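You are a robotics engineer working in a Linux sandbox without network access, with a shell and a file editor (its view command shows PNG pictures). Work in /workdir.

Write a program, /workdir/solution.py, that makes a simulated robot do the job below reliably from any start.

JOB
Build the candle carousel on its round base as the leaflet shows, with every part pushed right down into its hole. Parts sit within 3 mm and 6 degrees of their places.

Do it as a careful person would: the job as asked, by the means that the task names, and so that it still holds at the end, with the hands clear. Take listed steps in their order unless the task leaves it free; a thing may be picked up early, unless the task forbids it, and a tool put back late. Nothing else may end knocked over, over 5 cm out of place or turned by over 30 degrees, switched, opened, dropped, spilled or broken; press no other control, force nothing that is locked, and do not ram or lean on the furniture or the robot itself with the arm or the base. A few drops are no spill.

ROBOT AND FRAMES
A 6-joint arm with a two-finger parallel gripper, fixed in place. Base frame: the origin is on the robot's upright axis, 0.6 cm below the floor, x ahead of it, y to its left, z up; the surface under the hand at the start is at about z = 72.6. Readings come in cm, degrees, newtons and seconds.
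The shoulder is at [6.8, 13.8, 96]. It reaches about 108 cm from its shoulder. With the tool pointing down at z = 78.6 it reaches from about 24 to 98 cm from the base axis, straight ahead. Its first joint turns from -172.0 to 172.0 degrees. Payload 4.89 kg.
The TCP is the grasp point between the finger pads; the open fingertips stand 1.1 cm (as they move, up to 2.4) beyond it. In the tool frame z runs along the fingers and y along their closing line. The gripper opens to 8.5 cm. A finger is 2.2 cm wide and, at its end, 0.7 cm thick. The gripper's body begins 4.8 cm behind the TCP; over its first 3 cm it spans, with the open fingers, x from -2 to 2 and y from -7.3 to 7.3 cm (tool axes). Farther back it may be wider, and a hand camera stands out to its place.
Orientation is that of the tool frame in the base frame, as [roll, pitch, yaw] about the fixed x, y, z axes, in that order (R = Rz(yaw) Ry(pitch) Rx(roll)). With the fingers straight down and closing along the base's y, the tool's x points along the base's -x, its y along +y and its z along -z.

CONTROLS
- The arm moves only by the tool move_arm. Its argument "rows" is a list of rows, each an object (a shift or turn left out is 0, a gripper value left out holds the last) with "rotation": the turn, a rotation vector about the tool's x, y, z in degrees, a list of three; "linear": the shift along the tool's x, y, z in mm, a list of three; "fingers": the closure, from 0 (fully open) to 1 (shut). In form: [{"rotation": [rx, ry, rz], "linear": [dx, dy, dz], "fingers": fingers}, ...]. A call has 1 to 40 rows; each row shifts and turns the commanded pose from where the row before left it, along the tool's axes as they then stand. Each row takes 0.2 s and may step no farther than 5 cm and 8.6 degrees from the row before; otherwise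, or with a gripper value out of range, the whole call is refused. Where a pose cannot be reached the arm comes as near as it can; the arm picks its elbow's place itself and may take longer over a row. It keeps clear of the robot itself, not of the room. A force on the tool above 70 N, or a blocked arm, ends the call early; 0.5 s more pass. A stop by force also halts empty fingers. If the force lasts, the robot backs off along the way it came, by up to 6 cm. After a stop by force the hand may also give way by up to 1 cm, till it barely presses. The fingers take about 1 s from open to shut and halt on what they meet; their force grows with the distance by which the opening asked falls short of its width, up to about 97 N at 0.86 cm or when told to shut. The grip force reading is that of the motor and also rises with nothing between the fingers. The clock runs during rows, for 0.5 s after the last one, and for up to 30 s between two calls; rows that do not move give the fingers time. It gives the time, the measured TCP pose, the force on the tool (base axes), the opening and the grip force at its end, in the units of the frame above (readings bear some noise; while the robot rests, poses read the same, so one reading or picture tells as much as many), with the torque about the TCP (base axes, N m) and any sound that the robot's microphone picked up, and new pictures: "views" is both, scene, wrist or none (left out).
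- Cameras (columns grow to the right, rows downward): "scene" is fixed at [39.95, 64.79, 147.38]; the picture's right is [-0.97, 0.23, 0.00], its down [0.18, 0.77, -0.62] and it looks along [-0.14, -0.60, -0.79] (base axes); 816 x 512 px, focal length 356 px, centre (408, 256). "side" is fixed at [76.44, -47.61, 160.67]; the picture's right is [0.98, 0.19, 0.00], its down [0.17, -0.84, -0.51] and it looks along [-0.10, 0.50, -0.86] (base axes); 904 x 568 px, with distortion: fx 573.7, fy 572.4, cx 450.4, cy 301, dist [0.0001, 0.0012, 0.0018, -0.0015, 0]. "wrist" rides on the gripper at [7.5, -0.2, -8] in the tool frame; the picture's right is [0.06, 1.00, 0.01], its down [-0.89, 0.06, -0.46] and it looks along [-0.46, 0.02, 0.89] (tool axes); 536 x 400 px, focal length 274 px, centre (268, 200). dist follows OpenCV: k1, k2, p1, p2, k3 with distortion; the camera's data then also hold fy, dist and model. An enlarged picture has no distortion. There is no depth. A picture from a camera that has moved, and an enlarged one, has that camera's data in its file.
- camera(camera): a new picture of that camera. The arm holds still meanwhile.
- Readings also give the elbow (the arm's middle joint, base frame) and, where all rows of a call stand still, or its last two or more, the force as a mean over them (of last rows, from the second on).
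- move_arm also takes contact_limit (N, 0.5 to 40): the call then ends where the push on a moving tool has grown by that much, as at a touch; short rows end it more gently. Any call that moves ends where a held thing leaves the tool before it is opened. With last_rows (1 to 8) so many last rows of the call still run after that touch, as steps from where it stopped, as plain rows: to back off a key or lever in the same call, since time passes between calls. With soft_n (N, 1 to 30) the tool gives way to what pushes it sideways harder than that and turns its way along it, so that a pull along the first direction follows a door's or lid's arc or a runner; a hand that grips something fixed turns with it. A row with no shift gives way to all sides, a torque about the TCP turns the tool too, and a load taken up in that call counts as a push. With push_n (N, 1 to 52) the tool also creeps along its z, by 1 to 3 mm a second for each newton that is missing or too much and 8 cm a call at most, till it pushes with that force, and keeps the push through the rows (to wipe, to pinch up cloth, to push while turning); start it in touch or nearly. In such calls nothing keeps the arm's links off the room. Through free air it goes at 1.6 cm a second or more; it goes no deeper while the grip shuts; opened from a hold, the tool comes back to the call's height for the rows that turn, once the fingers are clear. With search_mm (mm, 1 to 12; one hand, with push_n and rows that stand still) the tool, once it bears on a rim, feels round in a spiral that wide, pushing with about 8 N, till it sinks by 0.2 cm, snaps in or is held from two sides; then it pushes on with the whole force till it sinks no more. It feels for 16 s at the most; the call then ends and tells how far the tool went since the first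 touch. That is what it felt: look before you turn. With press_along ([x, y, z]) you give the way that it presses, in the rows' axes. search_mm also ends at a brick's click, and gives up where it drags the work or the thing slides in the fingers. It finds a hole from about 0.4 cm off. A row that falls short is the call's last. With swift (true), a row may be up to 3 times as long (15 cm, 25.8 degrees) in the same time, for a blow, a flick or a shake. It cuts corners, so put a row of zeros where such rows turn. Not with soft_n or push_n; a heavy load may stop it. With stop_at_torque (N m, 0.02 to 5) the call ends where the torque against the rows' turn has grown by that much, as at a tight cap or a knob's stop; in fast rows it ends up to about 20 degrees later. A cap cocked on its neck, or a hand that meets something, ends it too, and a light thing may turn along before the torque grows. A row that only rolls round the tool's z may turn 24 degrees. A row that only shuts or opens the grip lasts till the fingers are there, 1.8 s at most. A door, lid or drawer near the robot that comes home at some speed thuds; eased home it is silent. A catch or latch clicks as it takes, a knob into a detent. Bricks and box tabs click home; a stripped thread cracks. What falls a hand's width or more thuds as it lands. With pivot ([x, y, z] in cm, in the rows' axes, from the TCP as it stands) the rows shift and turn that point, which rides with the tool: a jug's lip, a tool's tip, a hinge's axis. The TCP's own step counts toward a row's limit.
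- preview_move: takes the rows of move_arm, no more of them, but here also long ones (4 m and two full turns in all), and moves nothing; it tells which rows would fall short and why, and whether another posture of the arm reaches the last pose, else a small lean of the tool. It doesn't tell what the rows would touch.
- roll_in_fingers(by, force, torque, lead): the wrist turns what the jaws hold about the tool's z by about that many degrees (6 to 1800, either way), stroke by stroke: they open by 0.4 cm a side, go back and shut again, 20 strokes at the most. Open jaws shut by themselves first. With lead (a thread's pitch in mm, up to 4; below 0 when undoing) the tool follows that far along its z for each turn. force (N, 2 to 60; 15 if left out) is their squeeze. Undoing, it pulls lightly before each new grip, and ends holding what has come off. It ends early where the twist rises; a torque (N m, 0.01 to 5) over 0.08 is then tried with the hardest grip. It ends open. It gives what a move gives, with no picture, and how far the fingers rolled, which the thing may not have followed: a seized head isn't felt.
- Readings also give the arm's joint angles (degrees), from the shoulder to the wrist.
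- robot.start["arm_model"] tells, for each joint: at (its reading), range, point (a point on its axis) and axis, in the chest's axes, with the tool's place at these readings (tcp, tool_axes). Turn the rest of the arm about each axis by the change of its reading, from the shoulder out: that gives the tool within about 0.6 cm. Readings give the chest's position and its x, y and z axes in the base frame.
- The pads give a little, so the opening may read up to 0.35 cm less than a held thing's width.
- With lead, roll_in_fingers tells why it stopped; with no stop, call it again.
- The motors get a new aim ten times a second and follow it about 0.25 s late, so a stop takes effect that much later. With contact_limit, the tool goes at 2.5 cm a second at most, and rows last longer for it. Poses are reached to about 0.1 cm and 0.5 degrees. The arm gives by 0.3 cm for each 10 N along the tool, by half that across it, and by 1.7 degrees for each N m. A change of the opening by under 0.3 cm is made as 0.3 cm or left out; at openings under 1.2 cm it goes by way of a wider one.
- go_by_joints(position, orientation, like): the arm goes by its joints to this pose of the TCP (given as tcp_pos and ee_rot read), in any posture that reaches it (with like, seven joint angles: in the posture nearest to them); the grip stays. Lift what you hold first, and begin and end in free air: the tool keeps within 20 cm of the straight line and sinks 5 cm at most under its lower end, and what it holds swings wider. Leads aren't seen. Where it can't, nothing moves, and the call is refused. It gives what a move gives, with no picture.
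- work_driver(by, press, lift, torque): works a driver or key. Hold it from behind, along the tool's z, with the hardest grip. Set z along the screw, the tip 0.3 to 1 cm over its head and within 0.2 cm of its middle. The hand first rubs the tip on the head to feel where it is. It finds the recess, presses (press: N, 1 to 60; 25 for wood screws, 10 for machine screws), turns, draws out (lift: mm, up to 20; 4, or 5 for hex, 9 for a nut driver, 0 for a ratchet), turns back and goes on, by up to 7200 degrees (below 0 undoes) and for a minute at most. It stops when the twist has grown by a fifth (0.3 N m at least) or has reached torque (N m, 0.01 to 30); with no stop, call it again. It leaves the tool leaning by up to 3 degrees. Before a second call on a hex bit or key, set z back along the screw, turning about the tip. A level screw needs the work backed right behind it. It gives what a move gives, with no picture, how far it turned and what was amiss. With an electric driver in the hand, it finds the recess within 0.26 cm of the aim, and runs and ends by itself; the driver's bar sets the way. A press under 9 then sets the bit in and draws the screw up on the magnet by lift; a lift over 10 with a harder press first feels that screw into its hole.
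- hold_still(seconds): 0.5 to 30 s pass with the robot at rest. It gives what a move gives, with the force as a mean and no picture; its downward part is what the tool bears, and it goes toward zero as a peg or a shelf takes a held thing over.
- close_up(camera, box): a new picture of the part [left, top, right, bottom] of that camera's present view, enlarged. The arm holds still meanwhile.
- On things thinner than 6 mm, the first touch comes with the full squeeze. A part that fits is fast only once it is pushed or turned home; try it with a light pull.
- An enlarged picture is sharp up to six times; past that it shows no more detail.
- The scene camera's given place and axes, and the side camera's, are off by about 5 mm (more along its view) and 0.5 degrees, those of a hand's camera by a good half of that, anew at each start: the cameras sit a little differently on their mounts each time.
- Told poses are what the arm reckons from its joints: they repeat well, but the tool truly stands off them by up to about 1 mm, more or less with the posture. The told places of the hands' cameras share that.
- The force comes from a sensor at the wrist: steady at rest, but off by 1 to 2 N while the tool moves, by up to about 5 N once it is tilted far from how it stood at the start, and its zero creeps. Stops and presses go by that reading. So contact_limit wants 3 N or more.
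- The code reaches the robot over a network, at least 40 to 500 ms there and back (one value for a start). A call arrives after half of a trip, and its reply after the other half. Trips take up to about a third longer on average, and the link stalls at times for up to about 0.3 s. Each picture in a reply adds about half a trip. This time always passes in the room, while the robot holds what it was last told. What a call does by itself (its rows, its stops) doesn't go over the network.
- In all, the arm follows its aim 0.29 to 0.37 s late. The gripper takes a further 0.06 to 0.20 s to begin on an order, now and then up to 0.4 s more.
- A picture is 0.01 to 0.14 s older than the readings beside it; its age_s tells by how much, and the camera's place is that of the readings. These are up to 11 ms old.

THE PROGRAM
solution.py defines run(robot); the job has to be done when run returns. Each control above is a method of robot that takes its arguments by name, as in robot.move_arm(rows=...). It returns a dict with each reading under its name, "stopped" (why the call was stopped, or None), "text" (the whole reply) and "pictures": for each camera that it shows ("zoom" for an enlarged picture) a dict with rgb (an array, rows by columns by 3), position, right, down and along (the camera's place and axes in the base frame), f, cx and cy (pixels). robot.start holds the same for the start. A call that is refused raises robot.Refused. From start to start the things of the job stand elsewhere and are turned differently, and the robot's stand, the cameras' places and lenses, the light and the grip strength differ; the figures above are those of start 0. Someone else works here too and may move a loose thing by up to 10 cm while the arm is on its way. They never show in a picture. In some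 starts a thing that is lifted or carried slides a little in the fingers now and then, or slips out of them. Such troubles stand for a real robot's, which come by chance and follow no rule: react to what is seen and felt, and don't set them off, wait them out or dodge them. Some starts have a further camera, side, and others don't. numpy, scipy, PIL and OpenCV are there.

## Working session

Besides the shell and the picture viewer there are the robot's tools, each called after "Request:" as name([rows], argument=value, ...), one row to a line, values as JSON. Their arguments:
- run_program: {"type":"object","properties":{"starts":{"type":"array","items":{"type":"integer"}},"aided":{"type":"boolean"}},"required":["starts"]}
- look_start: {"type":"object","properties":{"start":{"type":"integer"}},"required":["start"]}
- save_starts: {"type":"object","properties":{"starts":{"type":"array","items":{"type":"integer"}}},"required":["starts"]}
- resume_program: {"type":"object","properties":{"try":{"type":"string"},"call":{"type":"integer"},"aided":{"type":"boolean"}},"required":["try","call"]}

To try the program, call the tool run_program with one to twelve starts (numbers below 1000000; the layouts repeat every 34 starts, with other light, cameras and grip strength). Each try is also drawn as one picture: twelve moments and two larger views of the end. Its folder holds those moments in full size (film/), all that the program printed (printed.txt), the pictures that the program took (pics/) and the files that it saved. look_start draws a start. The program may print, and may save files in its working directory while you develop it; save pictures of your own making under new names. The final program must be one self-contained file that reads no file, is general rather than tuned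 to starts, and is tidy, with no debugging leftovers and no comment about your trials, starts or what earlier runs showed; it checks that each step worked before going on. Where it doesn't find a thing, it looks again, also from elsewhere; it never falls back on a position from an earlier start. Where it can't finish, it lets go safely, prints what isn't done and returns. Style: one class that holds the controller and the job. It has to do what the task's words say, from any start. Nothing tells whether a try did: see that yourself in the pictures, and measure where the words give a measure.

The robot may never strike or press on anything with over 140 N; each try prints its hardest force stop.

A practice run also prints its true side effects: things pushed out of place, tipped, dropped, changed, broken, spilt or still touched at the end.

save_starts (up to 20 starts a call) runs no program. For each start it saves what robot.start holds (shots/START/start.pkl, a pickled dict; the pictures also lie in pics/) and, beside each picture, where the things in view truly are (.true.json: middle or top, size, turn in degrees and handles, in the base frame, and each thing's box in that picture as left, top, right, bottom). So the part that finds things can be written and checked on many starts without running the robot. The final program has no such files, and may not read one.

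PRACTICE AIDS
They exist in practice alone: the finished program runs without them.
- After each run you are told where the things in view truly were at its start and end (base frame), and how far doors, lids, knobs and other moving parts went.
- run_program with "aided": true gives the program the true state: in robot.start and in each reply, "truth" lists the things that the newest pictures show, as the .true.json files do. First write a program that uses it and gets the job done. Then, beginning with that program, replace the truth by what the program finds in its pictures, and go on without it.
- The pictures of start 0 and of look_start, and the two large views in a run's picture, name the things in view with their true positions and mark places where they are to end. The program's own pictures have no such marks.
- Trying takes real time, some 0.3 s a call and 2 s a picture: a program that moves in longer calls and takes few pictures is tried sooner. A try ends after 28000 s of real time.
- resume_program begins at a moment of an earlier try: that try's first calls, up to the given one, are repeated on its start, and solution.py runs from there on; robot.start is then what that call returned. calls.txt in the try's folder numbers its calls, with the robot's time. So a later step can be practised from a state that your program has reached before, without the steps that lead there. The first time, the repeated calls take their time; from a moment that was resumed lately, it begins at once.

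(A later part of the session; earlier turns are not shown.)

```bash
cd /workdir && cat src/d_vision.py src/e_finding.py
```

```text
# ---------------------------------------------------------------- pictures

def view_of(picture, mount=np.eye(4), tool=None, gap=None):
    """A picture with its camera; the mount corrects the told place of the hand camera."""
    u, _, v = np.linalg.svd(np.stack([picture[axis] for axis in ("right", "down", "along")], 1))
    image = cv2.GaussianBlur(np.asarray(picture["rgb"], np.float32), (0, 0), 0.8)
    grain = np.median(np.linalg.norm(image[::4, 2:] - image[::4, :-2], axis=2))
    return Record(image=image, grain=grain, eye=pose(u @ v, picture["position"]) @ mount, f=picture["f"],
                  centre=np.array([picture["cx"], picture["cy"]]) - 0.5, size=np.array(image.shape[1::-1]),
                  tool=tool, gap=gap, colours=None)


def project(view, points):
    """Pixels and depths."""
    own = (points - view.eye[:3, 3]) @ view.eye[:3, :3]
    return own[..., :2] / np.maximum(own[..., 2:], 0.01) * view.f + view.centre, own[..., 2]


def framed(view, pixels, border=3):
    return np.all((pixels >= border) & (pixels < view.size - 1 - border), -1)


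def pick(image, pixels):
    """The image's values at those pixels."""
    flat = np.clip(pixels.reshape(-1, 2), -9, 9999).astype(np.float32)
    grid = np.resize(flat, (-(-len(flat) // 1024), 1024, 2))
    values = cv2.remap(image, grid, None, cv2.INTER_LINEAR, borderMode=cv2.BORDER_REPLICATE)
    return values.reshape(-1, *image.shape[2:])[:len(flat)].reshape(pixels.shape[:-1] + image.shape[2:])


def past_fingers(view, points):
    """Which of the points the hand leaves in view."""
    if view.tool is None:
        return np.ones(len(points), bool)
    balls = finger_balls(round(view.gap, 1))
    centres, ways = put(view.tool, balls[:, :3]) - view.eye[:3, 3], points - view.eye[:3, 3]
    along = unit(ways) @ centres.T
    missed = (centres ** 2).sum(1) - along ** 2 > balls[:, 3] ** 2
    return np.all(missed | (along > np.linalg.norm(ways, axis=1)[:, None]) | (along < 0), 1)


def visible_edges(view, thing, others, most=260):
    """The indices of a thing's edge samples that show in the view, and which of them lie on an outline."""
    form = thing.shape
    ways = unit(put(inv(thing.pose), view.eye[:3, 3]) - form.points)
    first, second = (np.einsum("ij,ij->i", ways, normals) for normals in (form.first, form.second))
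    outline = (first * second < 0) & ((form.sort == RIDGE) | (form.sort == ROUND))
    crease = (np.minimum(first, second) > 0.12) & (form.sort <= RIDGE)
    across = np.sqrt(np.maximum(1 - np.einsum("ij,ij->i", ways, form.along) ** 2, 0))
    chosen = np.flatnonzero((outline | crease | (form.sort == RIM) & (first > 0.12)) & (across > 0.2))
    chosen = chosen[framed(view, project(view, put(thing.pose, form.points[chosen]))[0])]
    if len(chosen):
        run = np.cumsum((form.length * across)[chosen])
        chosen = chosen[np.unique(np.searchsorted(run, np.arange(0, run[-1], max(run[-1] / most, 0.08))))]
        chosen = chosen[past_fingers(view, put(thing.pose, form.points[chosen]))]
        outward = unit(form.first[chosen] + form.second[chosen] * (form.sort[chosen, None] != RIM))
        chosen = chosen[in_sight([thing, *others], put(thing.pose, form.points[chosen] + 0.05 * outward),
                                 view.eye[:3, 3])]
    return chosen, outline[chosen]


def edge_matches(view, thing, chosen, outline, reach):
    """For each edge sample, the picture's edges across it: where they lie and how likely they are its own."""
    form = thing.shape
    pixels, depth = project(view, put(thing.pose, form.points[chosen]))
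    along, outward = (project(view, put(thing.pose, form.points[chosen] + 0.01 * step[chosen]))[0] - pixels
                      for step in (form.along, form.first + form.second))
    along = unit(along)
    normal = along[:, ::-1] * [1, -1]
    normal *= np.where(np.sum(normal * outward, 1) < 0, -1, 1)[:, None]
    zoom = view.f / np.median(depth)
    half = int(np.clip(reach * zoom, 3, 45)) + 2
    steps = np.arange(-half, half + 1.0)
    lines = pixels[:, None] + normal[:, None] * steps[:, None]
    strips = pick(view.image, lines + along[:, None] * np.array([-1.5, 0, 1.5])[:, None, None, None])
    profile = strips.mean(0)
    slope = np.linalg.norm(profile[:, 2:] - profile[:, :-2], axis=2)
    askew = np.linalg.norm(strips[2] - strips[0], axis=2)[:, 2:-2] / 1.5
    before, here, after = slope[:, :-2], slope[:, 1:-1], slope[:, 2:]
    faint = (2.5 * view.grain) ** 2 + (0.02 * profile[:, 2:-2].mean(2) + 0.3) ** 2
    weight = ((here >= before) & (here > after)) * here ** 2 / (here ** 2 + 2 * askew ** 2 + faint)
    offset = steps[2:-2] + np.clip(0.5 * (before - after) / np.minimum(before - 2 * here + after, -1e-9), -1, 1)
    if view.colours is not None:
        for colour in set(form.colour[chosen][outline]) & set(view.colours):
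            rows = outline & (form.colour[chosen] == colour)
            own = pick(view.colours[colour], lines[rows]) / 255
            weight[rows] *= 0.35 + 0.45 * own[:, :-4] + 0.2 * own[:, :-4] * (1 - own[:, 4:])
    return Record(view=view, points=form.points[chosen], normal=normal, zoom=zoom, weight=weight, outline=outline,
                  found=offset + np.sum(pixels * normal, 1)[:, None])


def fit(thing, views, others, reach=0.5, slack=(3, 3, 3, 40, 40, 40), axes=np.eye(3), centre=None, calibrate=False):
    """Moves a thing till its edges lie on those in the views, and gives its support there.

    The slack says how far it may be off, along and about the given axes (cm, degrees). With calibrate, its size and
    the camera's mount are fitted too, and the result tells their changes.
    """
    start, centre = thing.pose, put(thing.pose, thing.shape.middle) if centre is None else centre
    spread = np.r_[slack[:3], np.radians(slack[3:]), np.array([0.03, 0.4, 0.4, 0.4, 0.01, 0.01, 0.01]) * calibrate]
    state = np.zeros(13)
    moved = lambda: shift(axes @ state[:3]) @ about(centre, pose(spin(axes @ state[3:6]))) @ start
    mount = lambda: pose(spin(state[10:]), state[7:10])
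    trial, sighted = Record(shape=thing.shape, pose=start), None
    for reach in [*np.geomspace(reach, 0.1, max(int(np.log2(reach / 0.1) + 1.5), 1)), 0.1]:
        trial = Record(shape=resized(thing.shape, 1 + state[6]) if calibrate else thing.shape, pose=moved())
        looks = [Record(**{**vars(view), "eye": view.eye @ mount()}) for view in views]
        if sighted is None or apart(trial.shape, trial.pose, sighted) > 0.25:
            samples, sighted = [visible_edges(look, trial, others) for look in looks], trial.pose
        matches = [(view, edge_matches(look, trial, *sample, reach))
                   for view, look, sample in zip(views, looks, samples) if len(sample[0]) > 5]
        for blur in reach * np.array([0.5, 0.45, 0.4, 0.35, 0.3, 0.25]):
            normal, pull, supports = np.eye(13), -state / np.maximum(spread, 1e-9), []
            at, seat = moved(), mount()
            for view, m in matches:
                eye = view.eye @ seat
                points = put(at, m.points * (1 + state[6]) * thing.shape.scale / trial.shape.scale)
                own = (points - eye[:3, 3]) @ eye[:3, :3]
                flat = own[:, :2] / own[:, 2:]
                misses = m.found - np.sum((flat * view.f + view.centre) * m.normal, 1)[:, None]
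                width = max(blur * m.zoom, 0.8)
                votes = m.weight * np.exp(-0.5 * (misses / width) ** 2)
                total = votes.sum(1) + 1e-9
                trust = total / (total + 0.25) * np.where(m.outline, 1, 0.6) / (6 * width ** 2)
                seen = np.c_[m.normal, -np.sum(m.normal * flat, 1)] * view.f / own[:, 2:]
                world = seen @ eye[:3, :3].T
                slopes = np.c_[world @ axes, np.cross(points - centre - axes @ state[:3], world) @ axes,
                               np.sum(world * (points - at[:3, 3]), 1), -seen, np.cross(seen, own)] * spread
                normal += slopes.T @ (slopes * trust[:, None])
                pull += slopes.T @ (trust * (votes * misses).sum(1) / total)
                near = m.weight * np.exp(-0.5 * (misses / max(0.05 * m.zoom, 1.0)) ** 2)
                supports.append(np.c_[near.max(1), np.where(m.outline, 1, 0.4)])
            state += np.linalg.solve(normal, pull) * spread
    thing.pose = moved()
    supports = np.vstack(supports + [[0, 8]])
    return Record(support=np.average(supports[:, 0], weights=supports[:, 1]), samples=len(supports) - 1,
                  growth=1 + state[6], mount=mount())


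# ---------------------------------------------------------------- finding things

def finger_mask(view):
    """Where the hand hides the view."""
    mask = np.zeros(view.size[::-1], np.uint8)
    if view.tool is not None:
        balls = finger_balls(round(view.gap, 1))
        pixels, depth = project(view, put(view.tool, balls[:, :3]))
        for pixel, radius in zip(pixels.astype(int), (1.5 * balls[:, 3] + 0.1) * view.f / depth):
            cv2.circle(mask, pixel.tolist(), int(radius), 1, -1)
        mask[max(int(project(view, put(view.tool, -3.5 * Z))[0][1]), 0):] = 1
    return mask


def match_tray(views, height):
    """The tray's rough pose from the pattern of its cool and warm colours, and how well that fits."""
    grid = np.stack(np.meshgrid(np.arange(-20, 151), np.arange(-100, 101), [height], indexing="ij"), -1)[:, :, 0]
    total, count = np.zeros((2, *grid.shape[:2]), np.float32)
    for view in views:
        pixels, depth = project(view, grid)
        smooth = np.log(cv2.GaussianBlur(view.image, (0, 0), 1.5) + 8)
        seen = (framed(view, pixels) & (depth > 5) & (pick(finger_mask(view), pixels) == 0)).astype(np.float32)
        cool = np.clip(pick(smooth[..., 2] - smooth[..., 0], pixels), -0.4, 0.4) * seen
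        cool -= cv2.GaussianBlur(cool, (0, 0), 4) / (cv2.GaussianBlur(seen, (0, 0), 4) + 1e-6)
        total += np.clip(cool, -0.2, 0.2) * seen
        count += seen
    plan = total / np.maximum(count, 1)
    cells = np.stack(np.meshgrid(np.arange(-46, 47), np.arange(-46, 47), [0.0], indexing="ij"), -1)[:, :, 0]
    fixtures, best = [thing_at("kit", np.eye(4), 0.96)], (-1, None)
    for yaw in range(0, 360, 3):
        own = put(turn(Z, -yaw), cells)
        outside = distance_to(fixtures, own - 0.4 * Z, 5.0)
        blue = (outside < 0) & (distance_to(fixtures, own + 0.5 * Z, 1.0) > 0)
        pattern = blue - cv2.GaussianBlur(blue.astype(np.float32), (0, 0), 4)
        pattern = (np.clip(pattern, -0.3, 0.3) * (outside < 4)).astype(np.float32)
        scores = cv2.matchTemplate(plan, pattern, cv2.TM_CCORR) / np.abs(pattern).sum() / 0.2
        i, j = np.unravel_index(scores.argmax(), scores.shape)
        if scores[i, j] > best[0]:
            best = scores[i, j], shift(grid[i + 46, j + 46]) @ turn(Z, yaw)
    return best


def palette_of(views, tray):
    """How the bare table, the racks and the base look in this light (logarithms of red, green and blue)."""
    line = np.linspace(-1, 1, 25)[:, None]
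    spots = {"table": np.vstack([line * 30 * Y + [19, 0, TABLE], line * 15 * X + [0, 40, TABLE]]),
             "wood": line * 15 * X + [-2, 22.75, 2.2], "brown": ring(5, 24, 0, BASE_TOP)}
    palette = {}
    for name, points in spots.items():
        pixels = [project(view, put(tray.pose, points * tray.shape.scale))[0] for view in views]
        palette[name] = np.median(np.log(np.vstack([pick(view.image, own)[framed(view, own)]
                                                    for view, own in zip(views, pixels)]) + 4), 0)
    return Record(**palette)


def colours_in(view, palette):
    """For each colour of the parts, how surely each pixel shows it (0 to 255)."""
    def over(value, level, soft):
        return np.clip(0.5 + (value - level) / (2 * soft), 0, 1)

    r, g, b = np.moveaxis(np.log(view.image + 4) - palette.table, 2, 0)
    wood, brown, light = palette.wood - palette.table, palette.brown - palette.table, (r + g + b) / 3
    red = over(r - g, 0.52, 0.12)
    warm = over(r - b + light / 4, (wood[0] - wood[2] + wood.mean() / 4) / 2, 0.08) * (1 - red)
    plain = over(r - b, -0.27, 0.06) * (1 - over(r - b, 0.17, 0.08))
    maps = {"red": red, "green": over(g - r, 0.2, 0.08) * over(g - b, -0.05, 0.08),
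            "wood": np.maximum(warm * over(light, brown.mean() - 0.1, 0.25), 0.85 * plain * over(light, 0.5, 0.12)),
            "brown": over(r - g, (brown[0] - brown[1]) * 0.45, 0.05) * (1 - red) * (1 - over(light, wood.mean() - 0.15, 0.2)),
            "white": plain * over(light, 0.35, 0.15), "pale": warm * over(light, brown.mean() + 0.3, 0.12)}
    return {COLOURS.index(name): (255 * value).astype(np.uint8) for name, value in maps.items()}


def covered(view, things):
    """Where the things' solids show in the view: a mask for each colour."""
    masks = {}
    for thing in things:
        for s in thing.shape.solids:
            if s.colour not in ("dark", "blue"):
                pixels, depth = project(view, put(thing.pose, s.skin * thing.shape.scale))
                if (depth > 3).sum() > 2:
                    hull = cv2.convexHull(pixels[depth > 3].round().astype(np.int32))
                    mask = masks.setdefault("print" if thing.kind == "leaflet" else s.colour, np.zeros(view.size[::-1], np.uint8))
                    cv2.fillConvexPoly(mask, hull, 1)
                    cv2.polylines(mask, [hull], True, 1, int(0.3 * view.f / max(np.median(depth), 10)) + 3)
    return masks


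def evidence_for(colours, views, known, tray):
    """A function that tells, from -1 to 1, whether points show a colour that the known things don't account for."""
    alike = {"wood": ("wood", "brass", "red", "white"), "brown": ("wood", "brown", "brass", "red"),
             "white": ("white", "wood"), "red": ("red", "brass"), "green": ("green",)}
    maps = []
    for view in views:
        masks, free = covered(view, known), 1 - finger_mask(view)
        pixels, depth = project(view, put(tray.pose, TABLE_TOP))
        table = cv2.fillConvexPoly(0 * free, cv2.convexHull(pixels[depth > 2].astype(np.int32)), 1) if any(depth > 2) else 0 * free
        own = {}
        for name in colours:
            value = view.colours[COLOURS.index(name)]
            if name == "wood":
                value = np.where(masks.get("brown", 0), view.colours[COLOURS.index("pale")], value)
            value = value / np.float32(127.5) - 1
            for other, mask in masks.items():
                value = np.where(mask, 0 if other in ("print", *alike[name]) else np.maximum(value, value / 2), value)
            own[name] = (value if name in ("red", "green") else np.where(table, value, np.minimum(value, 0))) * free
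        maps.append(own)

    def evidence(name, points):
        flat = points.reshape(-1, 3).astype(np.float32)
        total, count = np.zeros((2, len(flat)), np.float32)
        for view, own in zip(views, maps):
            x, y, z = view.eye[:3, :3].T.astype(np.float32) @ (flat - view.eye[:3, 3].astype(np.float32)).T
            z = np.maximum(z, 0.01) / float(view.f)
            u, v = x / z + float(view.centre[0] + 0.5), y / z + float(view.centre[1] + 0.5)
            inside = np.flatnonzero((u >= 0) & (u < view.size[0]) & (v >= 0) & (v < view.size[1]))
            value = own[name][v[inside].astype(int), u[inside].astype(int)]
            total[inside] += value
            count[inside] += np.maximum(np.abs(value), 0.25)
        return (total / (count + min(len(views) / 8, 1.0))).reshape(points.shape[:-1])
    return evidence


@lru_cache(None)
def probes(kind):
    """Points of a part with their colours and weights: a few deep inside, and pairs on both sides of its surface."""
    solids = model(kind).solids[:2 if kind in ("turntable", "cross", "vane") else 1]
    sizes = np.array([np.linalg.norm(s.high - s.low) for s in solids])
    core, shell = [], []
    for s, share in zip(solids, sizes / sizes.sum()):
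        points = s.skin[:round(50 * share)]
        edges = s.edges[np.linalg.norm(s.edges[:, :3] - points[:, None], axis=2).argmin(1)]
        inward = s.skin.mean(0) - points
        outward = unit(unit(edges[:, 6:9] + edges[:, 9:12]) - 0.5 * unit(inward))
        core.append((s.colour, (points + 0.3 * inward)[:round(10 * share)], share))
        shell += [(s.colour, points - 0.2 * outward, share), (s.colour, points + 0.6 * outward, -0.4 * share)]
    return core, shell


@lru_cache(None)
def turns_of(kind, upright):
    """The ways in which a part may be turned."""
    if kind == "vane":
        pitches, rolls = ([4], [0]) if upright else (range(-36, 37, 12), range(0, 360, 20))
        yaw, pitch, roll = np.array(list(product(range(0, 360, 10), pitches, rolls))).T
        return turn(Z, yaw) @ turn(Y, pitch) @ turn(X, roll)
    heights = np.linspace(1, -1, 400)[:1 if upright else 100 if kind == "cross" else 400]
    leans = turn(Z, np.arange(len(heights)) * 137.5) @ turn(Y, np.degrees(np.arccos(heights)))
    return (leans[:, None] @ turn(Z, np.arange(0, 90 if kind == "cross" else 1, 9))).reshape(-1, 4, 4)


def colour_score(evidence, points, poses, scale):
    return sum(weight * evidence(name, put(poses, own * scale)).mean(-1) for name, own, weight in points)


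def climb(score, poses, centre, reach, degrees, axes=np.eye(3), free=np.ones(6)):
    """Improves each pose by random steps that grow shorter."""
    chance = np.random.default_rng(0)
    for share in np.geomspace(1, 0.15, 9):
        steps = chance.normal(size=(len(poses), 24, 6)) * share * free * np.repeat([reach, np.radians(degrees)], 3)
        steps[:, 0] = 0
        trials = (shift(steps[..., :3] @ axes.T) @ about(put(poses, centre)[:, None], pose(spin(steps[..., 3:] @ axes.T)))
                  @ poses[:, None])
        scores = score(trials)
        poses = trials[np.arange(len(poses)), scores.argmax(1)]
    order = np.argsort(-scores.max(1))
    return poses[order], scores.max(1)[order]


def distinct(kind, poses, count, least):
    """The first so many poses that differ from those before them."""
    form = model(kind)
    marks = put(poses, {"vane": form.skin[:6], "cross": [0 * Z, 8 * Z]}.get(kind, [0 * Z, 2 * form.middle[2] * Z]))
    left, chosen = np.arange(len(poses)), []
    while len(left) and len(chosen) < count:
        chosen.append(left[0])
        left = left[np.linalg.norm(marks[left] - marks[left[0]], axis=2).max(1) > least]
    return chosen


def match_holes(thing, views, others):
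    """Turns the turntable or the hub about its axis till its holes lie on the dark spots in the views."""
    holes = {"turntable": TREE_HOLES, "hub": SLOTS[:, :3, 3]}.get(thing.kind)
    if holes is None:
        return
    poses = thing.pose @ turn(Z, np.arange(-180, 180, 6) / len(holes))
    spots = put(poses, (holes[:, None] + ring(0.25, 4, 45)).reshape(-1, 3) * thing.shape.scale).reshape(-1, 3)
    dark = np.zeros(len(spots))
    for view in views:
        pixels = project(view, spots)[0]
        seen = framed(view, pixels) & past_fingers(view, spots)
        seen &= in_sight([thing, *others], spots + 0.1 * thing.pose[:3, 2], view.eye[:3, 3])
        if seen.mean() > 0.15:
            light = np.log(pick(view.image, pixels[seen]).mean(1) + 4)
            dark[seen] += np.clip(np.percentile(light, 70) - light, 0, 0.7)
    thing.pose = poses[ndimage.gaussian_filter1d(dark.reshape(len(poses), -1).sum(1), 1.5, mode="wrap").argmax()]


def showing(views, thing):
    return [view for view in views if framed(view, project(view, put(thing.pose, thing.shape.skin[:20]))[0]).mean() > 0.3]


def in_colour(part, view):
    """The share of a part's surface that shows its own colour in the view."""
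    values = [0.5]
    for name, own, weight in probes(part.kind)[1]:
        if weight > 0:
            points = put(part.pose, own * part.shape.scale)
            pixels = project(view, points)[0]
            values += list(pick(view.colours[COLOURS.index(name)], pixels)[framed(view, pixels) & past_fingers(view, points)] / 255)
    return np.mean(values)


def overlaps(part, things):
    core = put(part.pose, probes(part.kind)[0][0][1] * part.shape.scale)
    return bool(np.mean(distance_to(things, core, 1.0) < -0.03) > 0.45)


def find_parts(kind, count, upright, views, known, spots):
    """Up to so many parts of a kind about those spots, besides the known things, of which the tray is the first."""
    (core, shell), turns, tray, found = probes(kind), turns_of(kind, upright), known[0], []
    scale, free = tray.shape.scale, np.array([1, 1, 1, not upright, not upright, 1])
    anchor, evidence, misses = model(kind).solids[0].skin.mean(0) * scale, None, 0

    def score(poses):
        foot = put(inv(tray.pose) @ poses, model(kind).skin[:16] * scale)[..., 2].min(-1)
        return colour_score(evidence, shell, poses, scale) - np.interp(foot, [-4, TABLE, 0.2, 2, 9], [1, 0.06, 0, 0.1, 0.3])

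    while len(found) < count and misses < (2 if upright else 8):
        if evidence is None:
            evidence = evidence_for({name for name, *_ in core}, views, known + found, tray)
            values = evidence(core[0][0], spots)
            spots, values = spots[values > 0.1], values[values > 0.1]
        if len(spots) < 3:
            break
        seeds = np.argsort(-values)[:6000]
        if len(seeds) * len(turns) > 200000:
            crowd = (np.linalg.norm(spots[seeds[:1500], None] - spots[seeds[:1500]], axis=2) < 1.6) @ values[seeds[:1500]] ** 3
            away = np.linalg.norm(spots - spots[seeds[crowd.argmax()]], axis=1) * (not upright)
            seeds = np.argsort(away / model(kind).radius - values)[:200000 // len(turns)]
        poses = (shift(spots[seeds])[:, None] @ (turns @ shift(-anchor))).reshape(-1, 4, 4)
        poses = poses[np.argsort(-colour_score(evidence, core, poses, scale))[:3000]]
        poses = poses[np.argsort(-score(poses))]
        poses, scores = climb(score, poses[distinct(kind, poses, 20, 1.0 + upright)], anchor, 0.35, 7, free=free)
        trials = []
        for index in distinct(kind, poses, 6, 0.7):
            if scores[index] > max(scores[0] - 0.2, 0.05):
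                trials += [thing_at(kind, poses[index] @ flip, scale) for flip in twins(kind, scale)[:2 - upright]]
        for trial in trials:
            trial.support = fit(trial, showing(views, trial)[-10:], known + found, 0.7).support
            trial.merit = (trial.support + 0.4 * score(trial.pose) - 0.02 * (trial.pose[2, 2] < -0.9)
                           - overlaps(trial, known + found))
        part = max(trials, key=lambda trial: trial.merit, default=None)
        DBG and print(kind, upright, scores[0].round(2), put(inv(tray.pose) @ poses[0], anchor).round(1), np.round([t.support for t in trials], 2), part and np.round([score(part.pose), angle(part.pose[:3, 2], Z)], 2))
        if part and part.support > 0.35 and part.merit > 0.44 and (not upright or angle(part.pose[:3, 2], Z) < 6):
            found, evidence = found + [part], None
        else:
            others = np.linalg.norm(spots - put(poses[0], anchor), axis=1) > 3.5
            spots, values, misses = spots[others], values[others], misses + 1
    return found


def twins(kind, scale):
    """Turns after which a part looks nearly as before."""
    flips = {"vane": about(0.6 * scale * Z, turn(X, 180)), "pillar": about(8 * scale * Z, turn(X, 180)),
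             "candle": about(3.85 * scale * Z, turn(X, 180)), "hub": about(1.32 * scale * Z, turn(X, 180))}
    return [np.eye(4), flips[kind]] if kind in flips else [np.eye(4)]


def find_leaflet(views, tray):
    """The leaflet, from where its lower and side edges stand out against the dark table."""
    x, y, yaw = np.array(list(product(np.arange(16, 32, 0.8), range(-16, 17), np.arange(-14, 15, 2.0)))).T
    poses = tray.pose @ shift(np.c_[x, y, 0 * x + TABLE]) @ turn(Z, yaw)
    border = [(0, y, 0) for y in np.linspace(-19, 19, 9)] + [(0, y, z) for y in (-21, 21) for z in (2, 5, 8)]
    inward = np.array([Z] * 9 + [Y] * 3 + [-Y] * 3) * 0.9
    evidence = evidence_for({"white"}, views, [tray], tray)
    inner, outer = (evidence("white", put(poses @ LEAFLET_LEAN, border + step)) for step in (inward, -inward))
    leaflet = thing_at("leaflet", poses[(inner - outer).mean(1).argmax()])
    blank = [Record(**{**vars(view), "image": cv2.morphologyEx(view.image, cv2.MORPH_CLOSE, np.ones((11, 11))),
                       "grain": 4.0}) for view in views]
    fit(leaflet, blank, [], 1.5, (2, 2, 0, 0, 0, 4))
    return leaflet
```

```bash
cd /workdir && cat dev_run.py ev.py ed.py lg.py; cat q43.py q51.py q52.py; ls runs | tail -30; df -h /workdir | tail -1
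```

```text
# ---- development harness
import pickle, time, os, traceback
DBG = 0
RESUME = DROP = EXP = None
_S = Record(calls=0, n=0, truth=None, t0=time.time(), out=open('log.txt', 'w'), b=None, shots=[])
np.set_printoptions(suppress=True, linewidth=200, precision=2)
def _fmt(v):
    if isinstance(v, np.ndarray): return '[' + ' '.join('%.2f' % x for x in v.ravel()) + ']'
    return '%.2f' % v if isinstance(v, (float, np.floating)) else str(v)
def _th(t): return dict(kind=t.kind, pose=t.pose, scale=t.shape.scale, seat=t.seat)
def LOG(tag, view=None, things=(), **k):
    _S.n += 1
    print(f'{_S.n} c{_S.calls} {tag}', *[f'{a}={_fmt(v)}' for a, v in k.items()], file=_S.out, flush=True)
    if view is not None:
        pickle.dump(dict(tag=tag, shot=view.shot, things=[_th(t) for t in things], all=[_th(t) for t in _S.b.fixed + _S.b.parts], k=k), open(f'ev{_S.n}.pkl', 'wb'))
def SAY(b, tag, names=(), pts=None):
    if names: b.picture(pts)
    print(tag, f's{len(_S.shots)-1}', b.tool[:3, 3], 'F', b.force, 'gap', b.gap, *[f"{t['centre']} t{t['tilt']} {t['foot_top_z']}" for t in _S.last.get('truth') or [] if any(n in t['name'] for n in names) and np.linalg.norm(np.array(t['centre']) - b.tool[:3, 3]) < 12])
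def MARK(b, kind):
    print(f'== {kind} {len(b.seated(kind))} call {_S.calls} parts {len(b.parts)} real {time.time()-_S.t0:.0f} cpu {time.process_time():.0f}', file=_S.out, flush=True)
    pickle.dump(dict(fixed=[_th(t) for t in b.fixed], parts=[_th(t) for t in b.parts], mount=b.mount, scale=b.scale, palette=b.palette and vars(b.palette)), open(f'state{_S.calls}.pkl', 'wb'))
def run(robot):
    _S.rng, _S.dropped = np.random.default_rng(int(abs(np.sum(robot.start['tcp_pos'])) * 100) + int(sum(np.sum(p['rgb']) for p in robot.start['pictures'].values()))), []
    class R:
        def __getattr__(s, n):
            f = getattr(robot, n)
            if n in ('start', 'Refused'): return f
            def g(**k):
                _S.calls += 1
                b = _S.b
                if DROP and n == 'move_arm' and b.held and len(k) == 1 and len(k['rows']) > 14 and 'fingers' not in k['rows'][0] and _S.rng.random() < DROP.get(b.held.kind, 0) / (1 + 3 * _S.dropped.count(b.held.kind)):
                    cut = _S.rng.integers(2, len(k['rows'])); _S.dropped.append(b.held.kind)
                    r = _S.last = f(rows=k['rows'][:cut][:37] + [{'fingers': closure(b.gap + 1.0)}, STILL, {'fingers': 1.0}])
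                    r['stopped'] = 'the held thing left the tool'
                    LOG('NOTE', drop=b.held.kind, at=put(inv(b.tray.pose), np.array(r['tcp_pos'])))
                    return r
                r = f(**k); _S.last = r
                if n == 'preview_move':
                    if 'every row' not in r['text']: LOG('PREVIEW', text=r['text'][:200])
                else:
                    extra = {a: v for a, v in r.items() if 'sound' in a or 'hear' in a}
                    if r.get('stopped') and 'contact_limit' not in k or extra: LOG('NOTE', stopped=r.get('stopped'), **extra)
                return r
            return g
    class B(CarouselBuilder):
        def picture(s, points=None):
            v = super().picture(points); p = dict(list(_S.last['pictures'].values())[0]); v.shot = len(_S.shots); _S.shots.append(0)
            p['rgb'] = cv2.imencode('.png', np.asarray(p['rgb'], np.uint8))[1]
            pickle.dump(dict(pic=p, tool=s.tool, gap=s.gap, mount=s.mount, truth=_S.last.get('truth'), call=_S.calls), open(f'shot{v.shot}.pkl', 'wb'))
            return v
    b = _S.b = B(R())
    if RESUME:
        D = pickle.loads(RESUME)
        def mk(d):
            t = thing_at(d['kind'], d['pose'], d['scale']); t.seat = d['seat']; return t
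        b.fixed, b.parts = [mk(d) for d in D['fixed']], [mk(d) for d in D['parts']]
        b.tray, b.mount, b.scale, b.palette = b.fixed[0], D['mount'], D['scale'], Record(**D['palette'])
        if len(b.fixed) < 4: b.fixed.append(thing_at('base', b.tray.pose, b.scale))
        b.leaflet, b.base = b.fixed[2:]
    try:
        EXP(b) if EXP else b.build()
    except Exception:
        print(traceback.format_exc()[-600:]); print(traceback.format_exc(), file=_S.out, flush=True)
    MARK(b, None)
    if _S.last.get('truth'): print('TRUTH', ' '.join(f"{t['name'].split()[-1][:2]}{t['tilt']}" for t in _S.last['truth']), file=_S.out, flush=True)
from base import *
def shot(run,i):
    a=pickle.load(open(f'/workdir/runs/{run}/shot{i}.pkl','rb')); p=dict(a['pic']); p['rgb']=cv2.imdecode(p['rgb'],1)
    v=view_of(p,a['mount'],a['tool'],a['gap']); v.truth=a['truth']; v.raw=p; return v
def mk(d):
    t=thing_at(d['kind'],d['pose'],d['scale']); t.seat=d['seat']; return t
def state(run,call=None):
    fs=sorted(glob.glob(f'/workdir/runs/{run}/state*.pkl'),key=lambda f:int(f.split('state')[-1][:-4]))
    return next(d for d in (pickle.load(open(f,'rb')) for f in fs) if d['palette']) if call is None else pickle.load(open(f'/workdir/runs/{run}/state{call}.pkl','rb'))
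def event(run,n):
    e=pickle.load(open(f'/workdir/runs/{run}/ev{n}.pkl','rb')); v=shot(run,e['shot']); v.colours=colours_in(v,Record(**state(run)['palette']))
    return v,[mk(d) for d in e['things']],[mk(d) for d in e['all']],e
if __name__=='__main__':
    ims=[];lab=[]
    for a in sys.argv[1:]:
        if '_' in a: run=a; continue
        if a[0]=='s': ims.append(shot(run,int(a[1:])).raw['rgb']); lab.append(a); continue
        v,th,al,e=event(run,int(a)); ims.append(overlay(v,th,[t for t in al if all(t.kind!=q.kind or apart(t.shape,t.pose,q.pose)>1.5 for q in th)],2)); lab.append(a+e['tag'])
    mont(ims,min(len(ims),3 if len(ims)<7 else 4),labels=lab,size=(536,400) if len(ims)<7 else (402,300))
def builder(run,call=None):
    D=state(run,call); b=CarouselBuilder.__new__(CarouselBuilder)
    b.fixed,b.parts=[mk(d) for d in D['fixed']],[mk(d) for d in D['parts']]
    b.tray,b.mount,b.scale,b.palette=b.fixed[0],D['mount'],D['scale'],Record(**D['palette'])
    if len(b.fixed) < 4: b.fixed.append(thing_at('base', b.tray.pose, b.scale))
    b.leaflet, b.base = b.fixed[2:]
    b.held=None; b.failures=0; b.chance=np.random.default_rng(0); return b
def shots(run,c0,c1,b):
    out=[]
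    for i in range(len(glob.glob(f'/workdir/runs/{run}/shot*.pkl'))):
        c=pickle.load(open(f'/workdir/runs/{run}/shot{i}.pkl','rb'))['call']
        if c0<c<=c1:
            v=shot(run,i); v.eye=view_of(v.raw,b.mount).eye; v.colours=colours_in(v,b.palette); v.n=i; out.append(v)
    return out
def sub(f,*pairs):
    import glob
    f=glob.glob(f'/workdir/src/{f}*')[0] if len(f)<3 else f
    s=open(f).read()
    for a,b in zip(pairs[::2],pairs[1::2]):
        if isinstance(a,tuple):
            i=s.index(a[0]); j=s.index(a[1],i) if a[1] else len(s); s=s[:i]+b+s[j:]
        else:
            assert s.count(a)==1,(s.count(a),a); s=s.replace(a,b)
    open(f,'w').write(s)
import sys,re,glob
def val(l,k):
    m=re.search(k+r'=(\[[^\]]*\]|\S+)',l); 
    if not m: return None
    s=m.group(1)
    return [float(x) for x in s[1:-1].split()] if s[0]=='[' else s
for run in sys.argv[1:]:
  for f in sorted(glob.glob(f'/workdir/runs/{run}/log.txt')):
    print('#',f.split('/')[-2]); cur=''
    for l in open(f):
        l=l.rstrip(); w=l.split()
        if l.startswith('=='):
            if cur: print(cur)
            cur=f'{w[1][:4]}{w[2]} c{w[4]}'
            if w[1]=='None': cur+=' '+' '.join(w[5:])
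            continue
        if len(w)<3 or not w[0].isdigit(): continue
        t=w[2]
        if t=='before': cur+=f' #{w[0]} t{float(val(l,"tilt")):.0f} ${float(val(l,"cost")):.1f}'+(f' skew{val(l,"skew")}' if float(val(l,"skew")) else '')
        elif t=='grip':
            if val(l,'slid')=='True': cur+=f' SLID#{w[0]}{val(l,"move")}'
        elif t=='down': cur+=f' d{val(l,"off")[2]:.2f}'
        elif t=='push': cur+=f' p{val(l,"off")[2]:.2f}/{val(l,"force")[2]:.0f}'
        elif t=='seated': cur+=f' s{max(val(l,"support")):.2f}'
        elif t=='sorted': cur+=f' #{w[0]} SORT n{len(w)-4} '+' '.join(x for x in l.split('proud=')[1].split()[:-1] if abs(float(x[2:]))>0.13)+(' '+w[-1])*(w[-1]!='parts=20')
        elif t=='review' and float(val(l,'support'))<0.38: cur+=f' low:{val(l,"kind")}{val(l,"support")}'
        elif t in('TROUBLE','NOTE','PREVIEW','laid'): cur+=' '+l[:110]
    print(cur)
from ev import *
run=sys.argv[1]; c0,c1=int(sys.argv[2]),int(sys.argv[3])
b=builder(run,c1); b.failures=1
views=shots(run,c0,c1,b)
find_parts.__globals__['DBG']=1
n=len(b.parts)
b.search(views)
for p in b.parts[n:]:
    print(p.kind,(inv(b.tray.pose)@p.pose)[:3].round(2))
    pl=b.plan([p]); print(pl and (pl.cost,pl.grip.skew,angle(pl.tool[:3,2],-Z),pl.goals.seats is None))
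from ev import *
run=sys.argv[1]
for c in map(int,sys.argv[3:]):
    b=builder(run,c)
    for p in b.parts:
        if p.kind==sys.argv[2] and p.seat is None:
            T=inv(b.tray.pose)@p.pose; print(c,b.scale,T[:3,3].round(1),'x',T[:3,0].round(2),'z',T[:3,2].round(2))
from ev import *
run=sys.argv[1]
for c in map(int,sys.argv[3:]):
    b=builder(run,c); print('leaflet',(inv(b.tray.pose)@b.leaflet.pose)[:3,3].round(1))
    for p in b.parts:
        if p.kind==sys.argv[2] and p.seat is None:
            R=[]
            for g in grips(p.kind,b.scale):
                for a in (0,-.3,.3):
                    t=p.pose@g.tool@shift(a*Y); tilt=angle(t[:3,2],-Z)
                    if tilt>50: continue
                    cl={th.kind:min(clearance([th],np.stack([t,t@shift(-6*Z),shift(3*Z)@t]),g.width+PLAY,limit=.8).min(),clearance([th],t[None],g.width,limit=.8)[0]) for th in b.fixed}
                    cl['parts']=clearance([q for q in b.parts if q is not p],np.stack([t,t@shift(-3*Z),t@shift(-6*Z),shift(3*Z)@t]),g.width+PLAY,limit=.8).min()
                    R.append((min(cl.values()),round(g.width,2),round(g.skew),round(tilt),a,round(float(joint_room(joints_for(t)))),{k:round(float(v),2) for k,v in cl.items() if v<.3}))
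            R.sort(key=lambda r:-r[0])
            for r in R[:9]: print(c,*r[1:])
031_start3448
031_start374
031_start784
032_start1005
032_start1263
032_start1401
032_start1482
032_start1810
032_start2027
032_start2096
032_start2287
032_start374
032_start460
033_start1005
033_start2425
033_start374
035_start4103
035_start4139
035_start4175
035_start4212
035_start4248
035_start4283
035_start4301
035_start4337
035_start4374
035_start4393
035_start4423
035_start4469
036_start4139
037_start4139
/dev/vda        252G  8.8G   73G  11% /
```

```bash
cd /workdir && cat base.py | head -40; python3 lg.py 035_start4301 | cut -c1-260 | head -40; python3 q51.py 035_start4301 tree $(ls runs/035_start4301/state*.pkl | sed 's/.*state//;s/.pkl//' | sort -n | tail -16 | tr '\n' ' ')
```

```text
import glob,pickle,time,os,sys
_src=''.join(open(f).read() for f in sorted(glob.glob('/workdir/src/[a-y]_*.py'))); open('/tmp/all.py','w').write(_src); exec(compile(_src,'/tmp/all.py','exec'))
from dv import load,mont,Rof
np.set_printoptions(suppress=True,linewidth=200,precision=3)
def overlay(view,things,others=(),z=2):
    im=np.clip(view.image,0,255).astype(np.uint8); im=cv2.resize(im,None,fx=z,fy=z,interpolation=cv2.INTER_CUBIC)
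    for t in things:
        c,o=visible_edges(view,t,[x for x in list(things)+list(others) if x is not t],600)
        for q,oo in zip(project(view,put(t.pose,t.shape.points[c]))[0],o): cv2.circle(im,tuple(np.round((q*z+(z-1)/2)*8).astype(int)),6,(0,255,0) if oo else (0,255,255),-1,cv2.LINE_AA,3)
    return im
def survey(run):
    D=load(run); vs=[view_of(a['pic'],D['mount'],a['tool'],a['gap']) for a in D['log']]
    fx=[thing_at(k,D['tray'],D['scale']) for k in ('tray',)]
    return D,vs,fx
KIND={'carousel turntable':'turntable','small turned tree':'tree','turned pillar':'pillar','carousel cross':'cross','thin candle':'candle','vane hub':'hub','wooden vane':'vane'}
def truths(D):
    T={}
    for a in D['log']:
        tr=a.get('truth') or []
        for t in (tr['things'] if isinstance(tr,dict) else tr):
            if t['name'] in KIND: T[(t['name'],tuple(np.round(t['centre'])))]=t
    return list(T.values())
DBG=0
LOG=MARK=lambda *a,**k:None
def offline(run):
    D,vs,fx=survey(run); b=CarouselBuilder.__new__(CarouselBuilder); b.scale=D['scale']; b.fixed=[]; b.set_tray(D['tray']); b.held=None; b.failures=0; b.chance=np.random.default_rng(0)
    P=[thing_at(k,p,D['scale'] if k!='leaflet' else 1) for k,p in pickle.load(open(f'runs/{run}/parts.pkl','rb'))]
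    b.fixed.append(P[0]); b.parts=P[1:]; return b
# 035_start4301
turn0 c1
turn0 c77 #1 t38 $19.3 skew90.00 4 c103 laid parts=20 moved=8.13
turn0 c103 #5 t45 $3.6 d-1.26 p-0.03/9 s0.67 #18 SORT n1 
tree0 c137 #19 t11 $16.1 22 c163 laid parts=20 moved=1.78
tree0 c163 #23 t22 $16.4 26 c189 laid parts=20 moved=1.83
tree0 c189 #27 t11 $16.0 30 c215 laid parts=20 moved=1.85
tree0 c215 #31 t22 $16.5 34 c241 laid parts=20 moved=1.81
tree0 c241 #35 t22 $16.2 38 c267 laid parts=20 moved=1.87
tree0 c267 #39 t22 $16.1 42 c293 laid parts=20 moved=1.87
tree0 c293 #43 t22 $16.4 46 c319 laid parts=20 moved=1.82
tree0 c319 #47 t22 $16.4 50 c345 laid parts=20 moved=1.83
tree0 c345 #51 t11 $16.0 54 c371 laid parts=20 moved=1.79
tree0 c371 #55 t12 $16.0 58 c397 laid parts=20 moved=1.79
tree0 c397 #59 t21 $16.3 62 c423 laid parts=20 moved=1.80
tree0 c423 #63 t22 $16.2 66 c449 laid parts=20 moved=1.84
tree0 c449 #67 t23 $16.4 70 c475 laid parts=20 moved=1.89
tree0 c475 #71 t22 $16.2 74 c501 laid parts=20 moved=1.85
None1 c504 parts 20 real 2167 cpu 527
103 0.940333983629292 [-15.6   9.6   0. ] x [ 0.62 -0.78 -0.01] z [ 0.01 -0.    1.  ]
103 0.940333983629292 [-21.8  22.5  -0.7] x [ 0.96 -0.3  -0.02] z [ 0.02 -0.01  1.  ]
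103 0.940333983629292 [-13.9  -5.6   1.6] x [-0.18  0.02 -0.98] z [ 0.97 -0.15 -0.19]
137 0.940333983629292 [-15.6   9.6   0. ] x [ 0.62 -0.78 -0.01] z [ 0.01 -0.    1.  ]
137 0.940333983629292 [-21.8  22.5  -0.7] x [ 0.96 -0.3  -0.02] z [ 0.02 -0.01  1.  ]
137 0.940333983629292 [-13.9  -5.6   1.6] x [-0.18  0.02 -0.98] z [ 0.97 -0.15 -0.19]
163 0.940333983629292 [-15.6   9.6   0. ] x [ 0.62 -0.78 -0.01] z [ 0.01 -0.    1.  ]
163 0.940333983629292 [-21.8  22.5  -0.7] x [ 0.96 -0.3  -0.02] z [ 0.02 -0.01  1.  ]
163 0.940333983629292 [ -2.1 -18.1   1.6] x [-0.09 -0.23 -0.97] z [ 0.85  0.49 -0.2 ]
189 0.940333983629292 [-15.6   9.6   0. ] x [ 0.62 -0.78 -0.01] z [ 0.01 -0.    1.  ]
189 0.940333983629292 [-21.8  22.5  -0.7] x [ 0.96 -0.3  -0.02] z [ 0.02 -0.01  1.  ]
189 0.940333983629292 [ -2.  -17.8   1.6] x [-0.45  0.57 -0.69] z [ 0.87  0.46 -0.19]
215 0.940333983629292 [-15.6   9.6   0. ] x [ 0.62 -0.78 -0.01] z [ 0.01 -0.    1.  ]
215 0.940333983629292 [-21.8  22.5  -0.7] x [ 0.96 -0.3  -0.02] z [ 0.02 -0.01  1.  ]
215 0.940333983629292 [ -1.7 -18.5   1.6] x [ 0.22 -0.61 -0.77] z [ 0.82  0.54 -0.19]
241 0.940333983629292 [-15.6   9.6   0. ] x [ 0.62 -0.78 -0.01] z [ 0.01 -0.    1.  ]
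241 0.940333983629292 [-21.8  22.5  -0.7] x [ 0.96 -0.3  -0.02] z [ 0.02 -0.01  1.  ]
241 0.940333983629292 [ -1.9 -18.1   1.6] x [-0.21 -0.03 -0.98] z [ 0.85  0.49 -0.2 ]
267 0.940333983629292 [-15.6   9.6   0. ] x [ 0.62 -0.78 -0.01] z [ 0.01 -0.    1.  ]
267 0.940333983629292 [-21.8  22.5  -0.7] x [ 0.96 -0.3  -0.02] z [ 0.02 -0.01  1.  ]
267 0.940333983629292 [ -1.9 -18.1   1.6] x [-0.15 -0.14 -0.98] z [ 0.85  0.48 -0.2 ]
293 0.940333983629292 [-15.6   9.6   0. ] x [ 0.62 -0.78 -0.01] z [ 0.01 -0.    1.  ]
293 0.940333983629292 [-21.8  22.5  -0.7] x [ 0.96 -0.3  -0.02] z [ 0.02 -0.01  1.  ]
293 0.940333983629292 [ -1.9 -18.    1.6] x [-0.22 -0.01 -0.98] z [ 0.85  0.49 -0.2 ]
319 0.940333983629292 [-15.6   9.6   0. ] x [ 0.62 -0.78 -0.01] z [ 0.01 -0.    1.  ]
319 0.940333983629292 [-21.8  22.5  -0.7] x [ 0.96 -0.3  -0.02] z [ 0.02 -0.01  1.  ]
319 0.940333983629292 [ -1.9 -18.2   1.6] x [-0.09 -0.23 -0.97] z [ 0.83  0.52 -0.19]
345 0.940333983629292 [-15.6   9.6   0. ] x [ 0.62 -0.78 -0.01] z [ 0.01 -0.    1.  ]
345 0.940333983629292 [-21.8  22.5  -0.7] x [ 0.96 -0.3  -0.02] z [ 0.02 -0.01  1.  ]
345 0.940333983629292 [ -2.1 -17.8   1.6] x [ 0.08 -0.51 -0.86] z [ 0.87  0.46 -0.19]
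371 0.940333983629292 [-15.6   9.6   0. ] x [ 0.62 -0.78 -0.01] z [ 0.01 -0.    1.  ]
371 0.940333983629292 [-21.8  22.5  -0.7] x [ 0.96 -0.3  -0.02] z [ 0.02 -0.01  1.  ]
371 0.940333983629292 [ -1.9 -18.3   1.6] x [-0.01 -0.34 -0.94] z [ 0.84  0.51 -0.2 ]
397 0.940333983629292 [-15.6   9.6   0. ] x [ 0.62 -0.78 -0.01] z [ 0.01 -0.    1.  ]
397 0.940333983629292 [-21.8  22.5  -0.7] x [ 0.96 -0.3  -0.02] z [ 0.02 -0.01  1.  ]
397 0.940333983629292 [ -2.3 -17.6   1.6] x [-0.14 -0.15 -0.98] z [ 0.88  0.44 -0.19]
423 0.940333983629292 [-15.6   9.6   0. ] x [ 0.62 -0.78 -0.01] z [ 0.01 -0.    1.  ]
423 0.940333983629292 [-21.8  22.5  -0.7] x [ 0.96 -0.3  -0.02] z [ 0.02 -0.01  1.  ]
423 0.940333983629292 [ -2.  -18.    1.6] x [-0.27  0.07 -0.96] z [ 0.84  0.5  -0.2 ]
449 0.940333983629292 [-15.6   9.6   0. ] x [ 0.62 -0.78 -0.01] z [ 0.01 -0.    1.  ]
449 0.940333983629292 [-21.8  22.5  -0.7] x [ 0.96 -0.3  -0.02] z [ 0.02 -0.01  1.  ]
449 0.940333983629292 [ -2.  -18.    1.6] x [-0.11 -0.21 -0.97] z [ 0.85  0.49 -0.2 ]
475 0.940333983629292 [-15.6   9.6   0. ] x [ 0.62 -0.78 -0.01] z [ 0.01 -0.    1.  ]
475 0.940333983629292 [-21.8  22.5  -0.7] x [ 0.96 -0.3  -0.02] z [ 0.02 -0.01  1.  ]
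475 0.940333983629292 [ -2.  -18.    1.6] x [ 0.13 -0.57 -0.81] z [ 0.85  0.48 -0.2 ]
504 0.940333983629292 [-15.6   9.6   0. ] x [ 0.62 -0.78 -0.01] z [ 0.01 -0.    1.  ]
504 0.940333983629292 [-21.8  22.5  -0.7] x [ 0.96 -0.3  -0.02] z [ 0.02 -0.01  1.  ]
504 0.940333983629292 [ -1.9 -18.    1.6] x [-0.01 -0.34 -0.94] z [ 0.83  0.51 -0.2 ]
```

```bash
cd /workdir && cp -r src /tmp/src_035b && python3 lg.py 035_start4103 | cut -c1-200 | tail -22; python3 q51.py 035_start4103 vane $(ls runs/035_start4103/state*.pkl | sed 's/.*state//;s/.pkl//' | sort -n | sed -n '2p;$p' | tr '\n' ' '); grep drag runs/035_start4103/log.txt | head -12; ls -d runs/03[1-5]_* runs/029* | wc -l
```

```text
vane1 c516 #241 t3 $2.5 d-1.19 p0.01/7 s0.68
vane2 c538 #252 t36 $9.2 255 c564 laid parts=20 moved=0.47
vane2 c564 #256 t36 $4.2 d-1.10 p0.06/6 p0.06/7 s0.71
vane3 c587 #268 t11 $9.3 skew25.00 d-1.23 p-0.04/7 s0.80
vane4 c610 281 c628 laid parts=20 moved=2.56
vane4 c628 #282 t18 $9.2 skew45.00 285 c655 laid parts=20 moved=0.46
vane4 c655 #286 t31 $2.8 d-1.34 p-0.19/5 p-0.19/7 s0.67
vane5 c678 300 c696 laid parts=20 moved=1.34
vane5 c696 303 c714 laid parts=20 moved=2.29
vane5 c714 306 c732 laid parts=20 moved=0.75
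vane5 c732 309 c750 laid parts=20 moved=0.43
vane5 c750 312 c768 laid parts=20 moved=0.17
vane5 c768 315 c786 laid parts=20 moved=0.34
vane5 c786 318 c804 laid parts=20 moved=0.28
vane5 c804 321 c822 laid parts=20 moved=0.36
vane5 c822 324 c840 laid parts=20 moved=0.45
vane5 c840 327 c858 laid parts=20 moved=0.61
vane5 c858 330 c876 laid parts=20 moved=0.76
vane5 c876 333 c894 laid parts=20 moved=1.11
vane5 c894 336 c912 laid parts=20 moved=0.73
vane5 c912 339 c930 laid parts=20 moved=0.28
None19 c933 parts 20 real 3063 cpu 258
77 0.9476752315610839 [-4.6 21.6  2.1] x [ 0.    1.   -0.06] z [-0.    0.06  1.  ]
77 0.9476752315610839 [-22.7  33.5   0.5] x [ 0.75 -0.66 -0.08] z [0.36 0.3  0.88]
77 0.9476752315610839 [-10.1  21.6   2.2] x [-0.    1.   -0.06] z [-0.    0.06  1.  ]
77 0.9476752315610839 [17.2 35.8  0. ] x [-0.14 -0.99 -0.03] z [ 0.78 -0.13  0.61]
77 0.9476752315610839 [ 1.6 36.9  0.4] x [-0.99 -0.03 -0.17] z [-0.13 -0.5   0.85]
77 0.9476752315610839 [19.4 19.1 -0.4] x [-0.46 -0.87  0.17] z [ 0.89 -0.45  0.09]
933 0.9476752315610839 [17.1 16.2  0.3] x [ 0.19 -0.97 -0.16] z [ 0.53 -0.04  0.85]
279 c614 drag way=[2.99 -0.26 0.00] cost=-2.33 off=[0.05 0.04 0.02] force=[0.10 0.50 -0.50]
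280 c615 drag off=[2.18 2.19 -0.00] force=[-1.30 -0.70 4.90]
298 c682 drag way=[2.86 0.91 0.00] cost=-2.55 off=[-0.08 0.07 -0.76] force=[0.60 -0.60 0.10]
299 c683 drag off=[1.06 2.89 -1.27] force=[1.20 -0.30 1.80]
301 c700 drag way=[1.93 -2.30 0.00] cost=-2.34 off=[-0.04 -0.01 -0.92] force=[0.70 0.20 2.60]
302 c701 drag off=[3.10 0.10 -1.25] force=[0.60 -0.60 -0.80]
304 c718 drag way=[2.99 -0.26 0.00] cost=-2.40 off=[0.01 -0.03 0.79] force=[2.10 -0.90 1.90]
305 c719 drag off=[2.06 2.14 0.57] force=[1.90 -0.30 4.10]
307 c736 drag way=[2.99 -0.26 0.00] cost=-1.95 off=[0.02 -0.03 0.79] force=[2.70 -0.80 2.20]
308 c737 drag off=[2.17 2.22 0.49] force=[2.50 -0.40 1.00]
310 c754 drag way=[2.99 -0.26 0.00] cost=-1.13 off=[0.01 0.05 0.74] force=[3.40 -1.00 2.30]
311 c755 drag off=[2.14 2.17 0.59] force=[1.60 -0.90 1.80]
43
```

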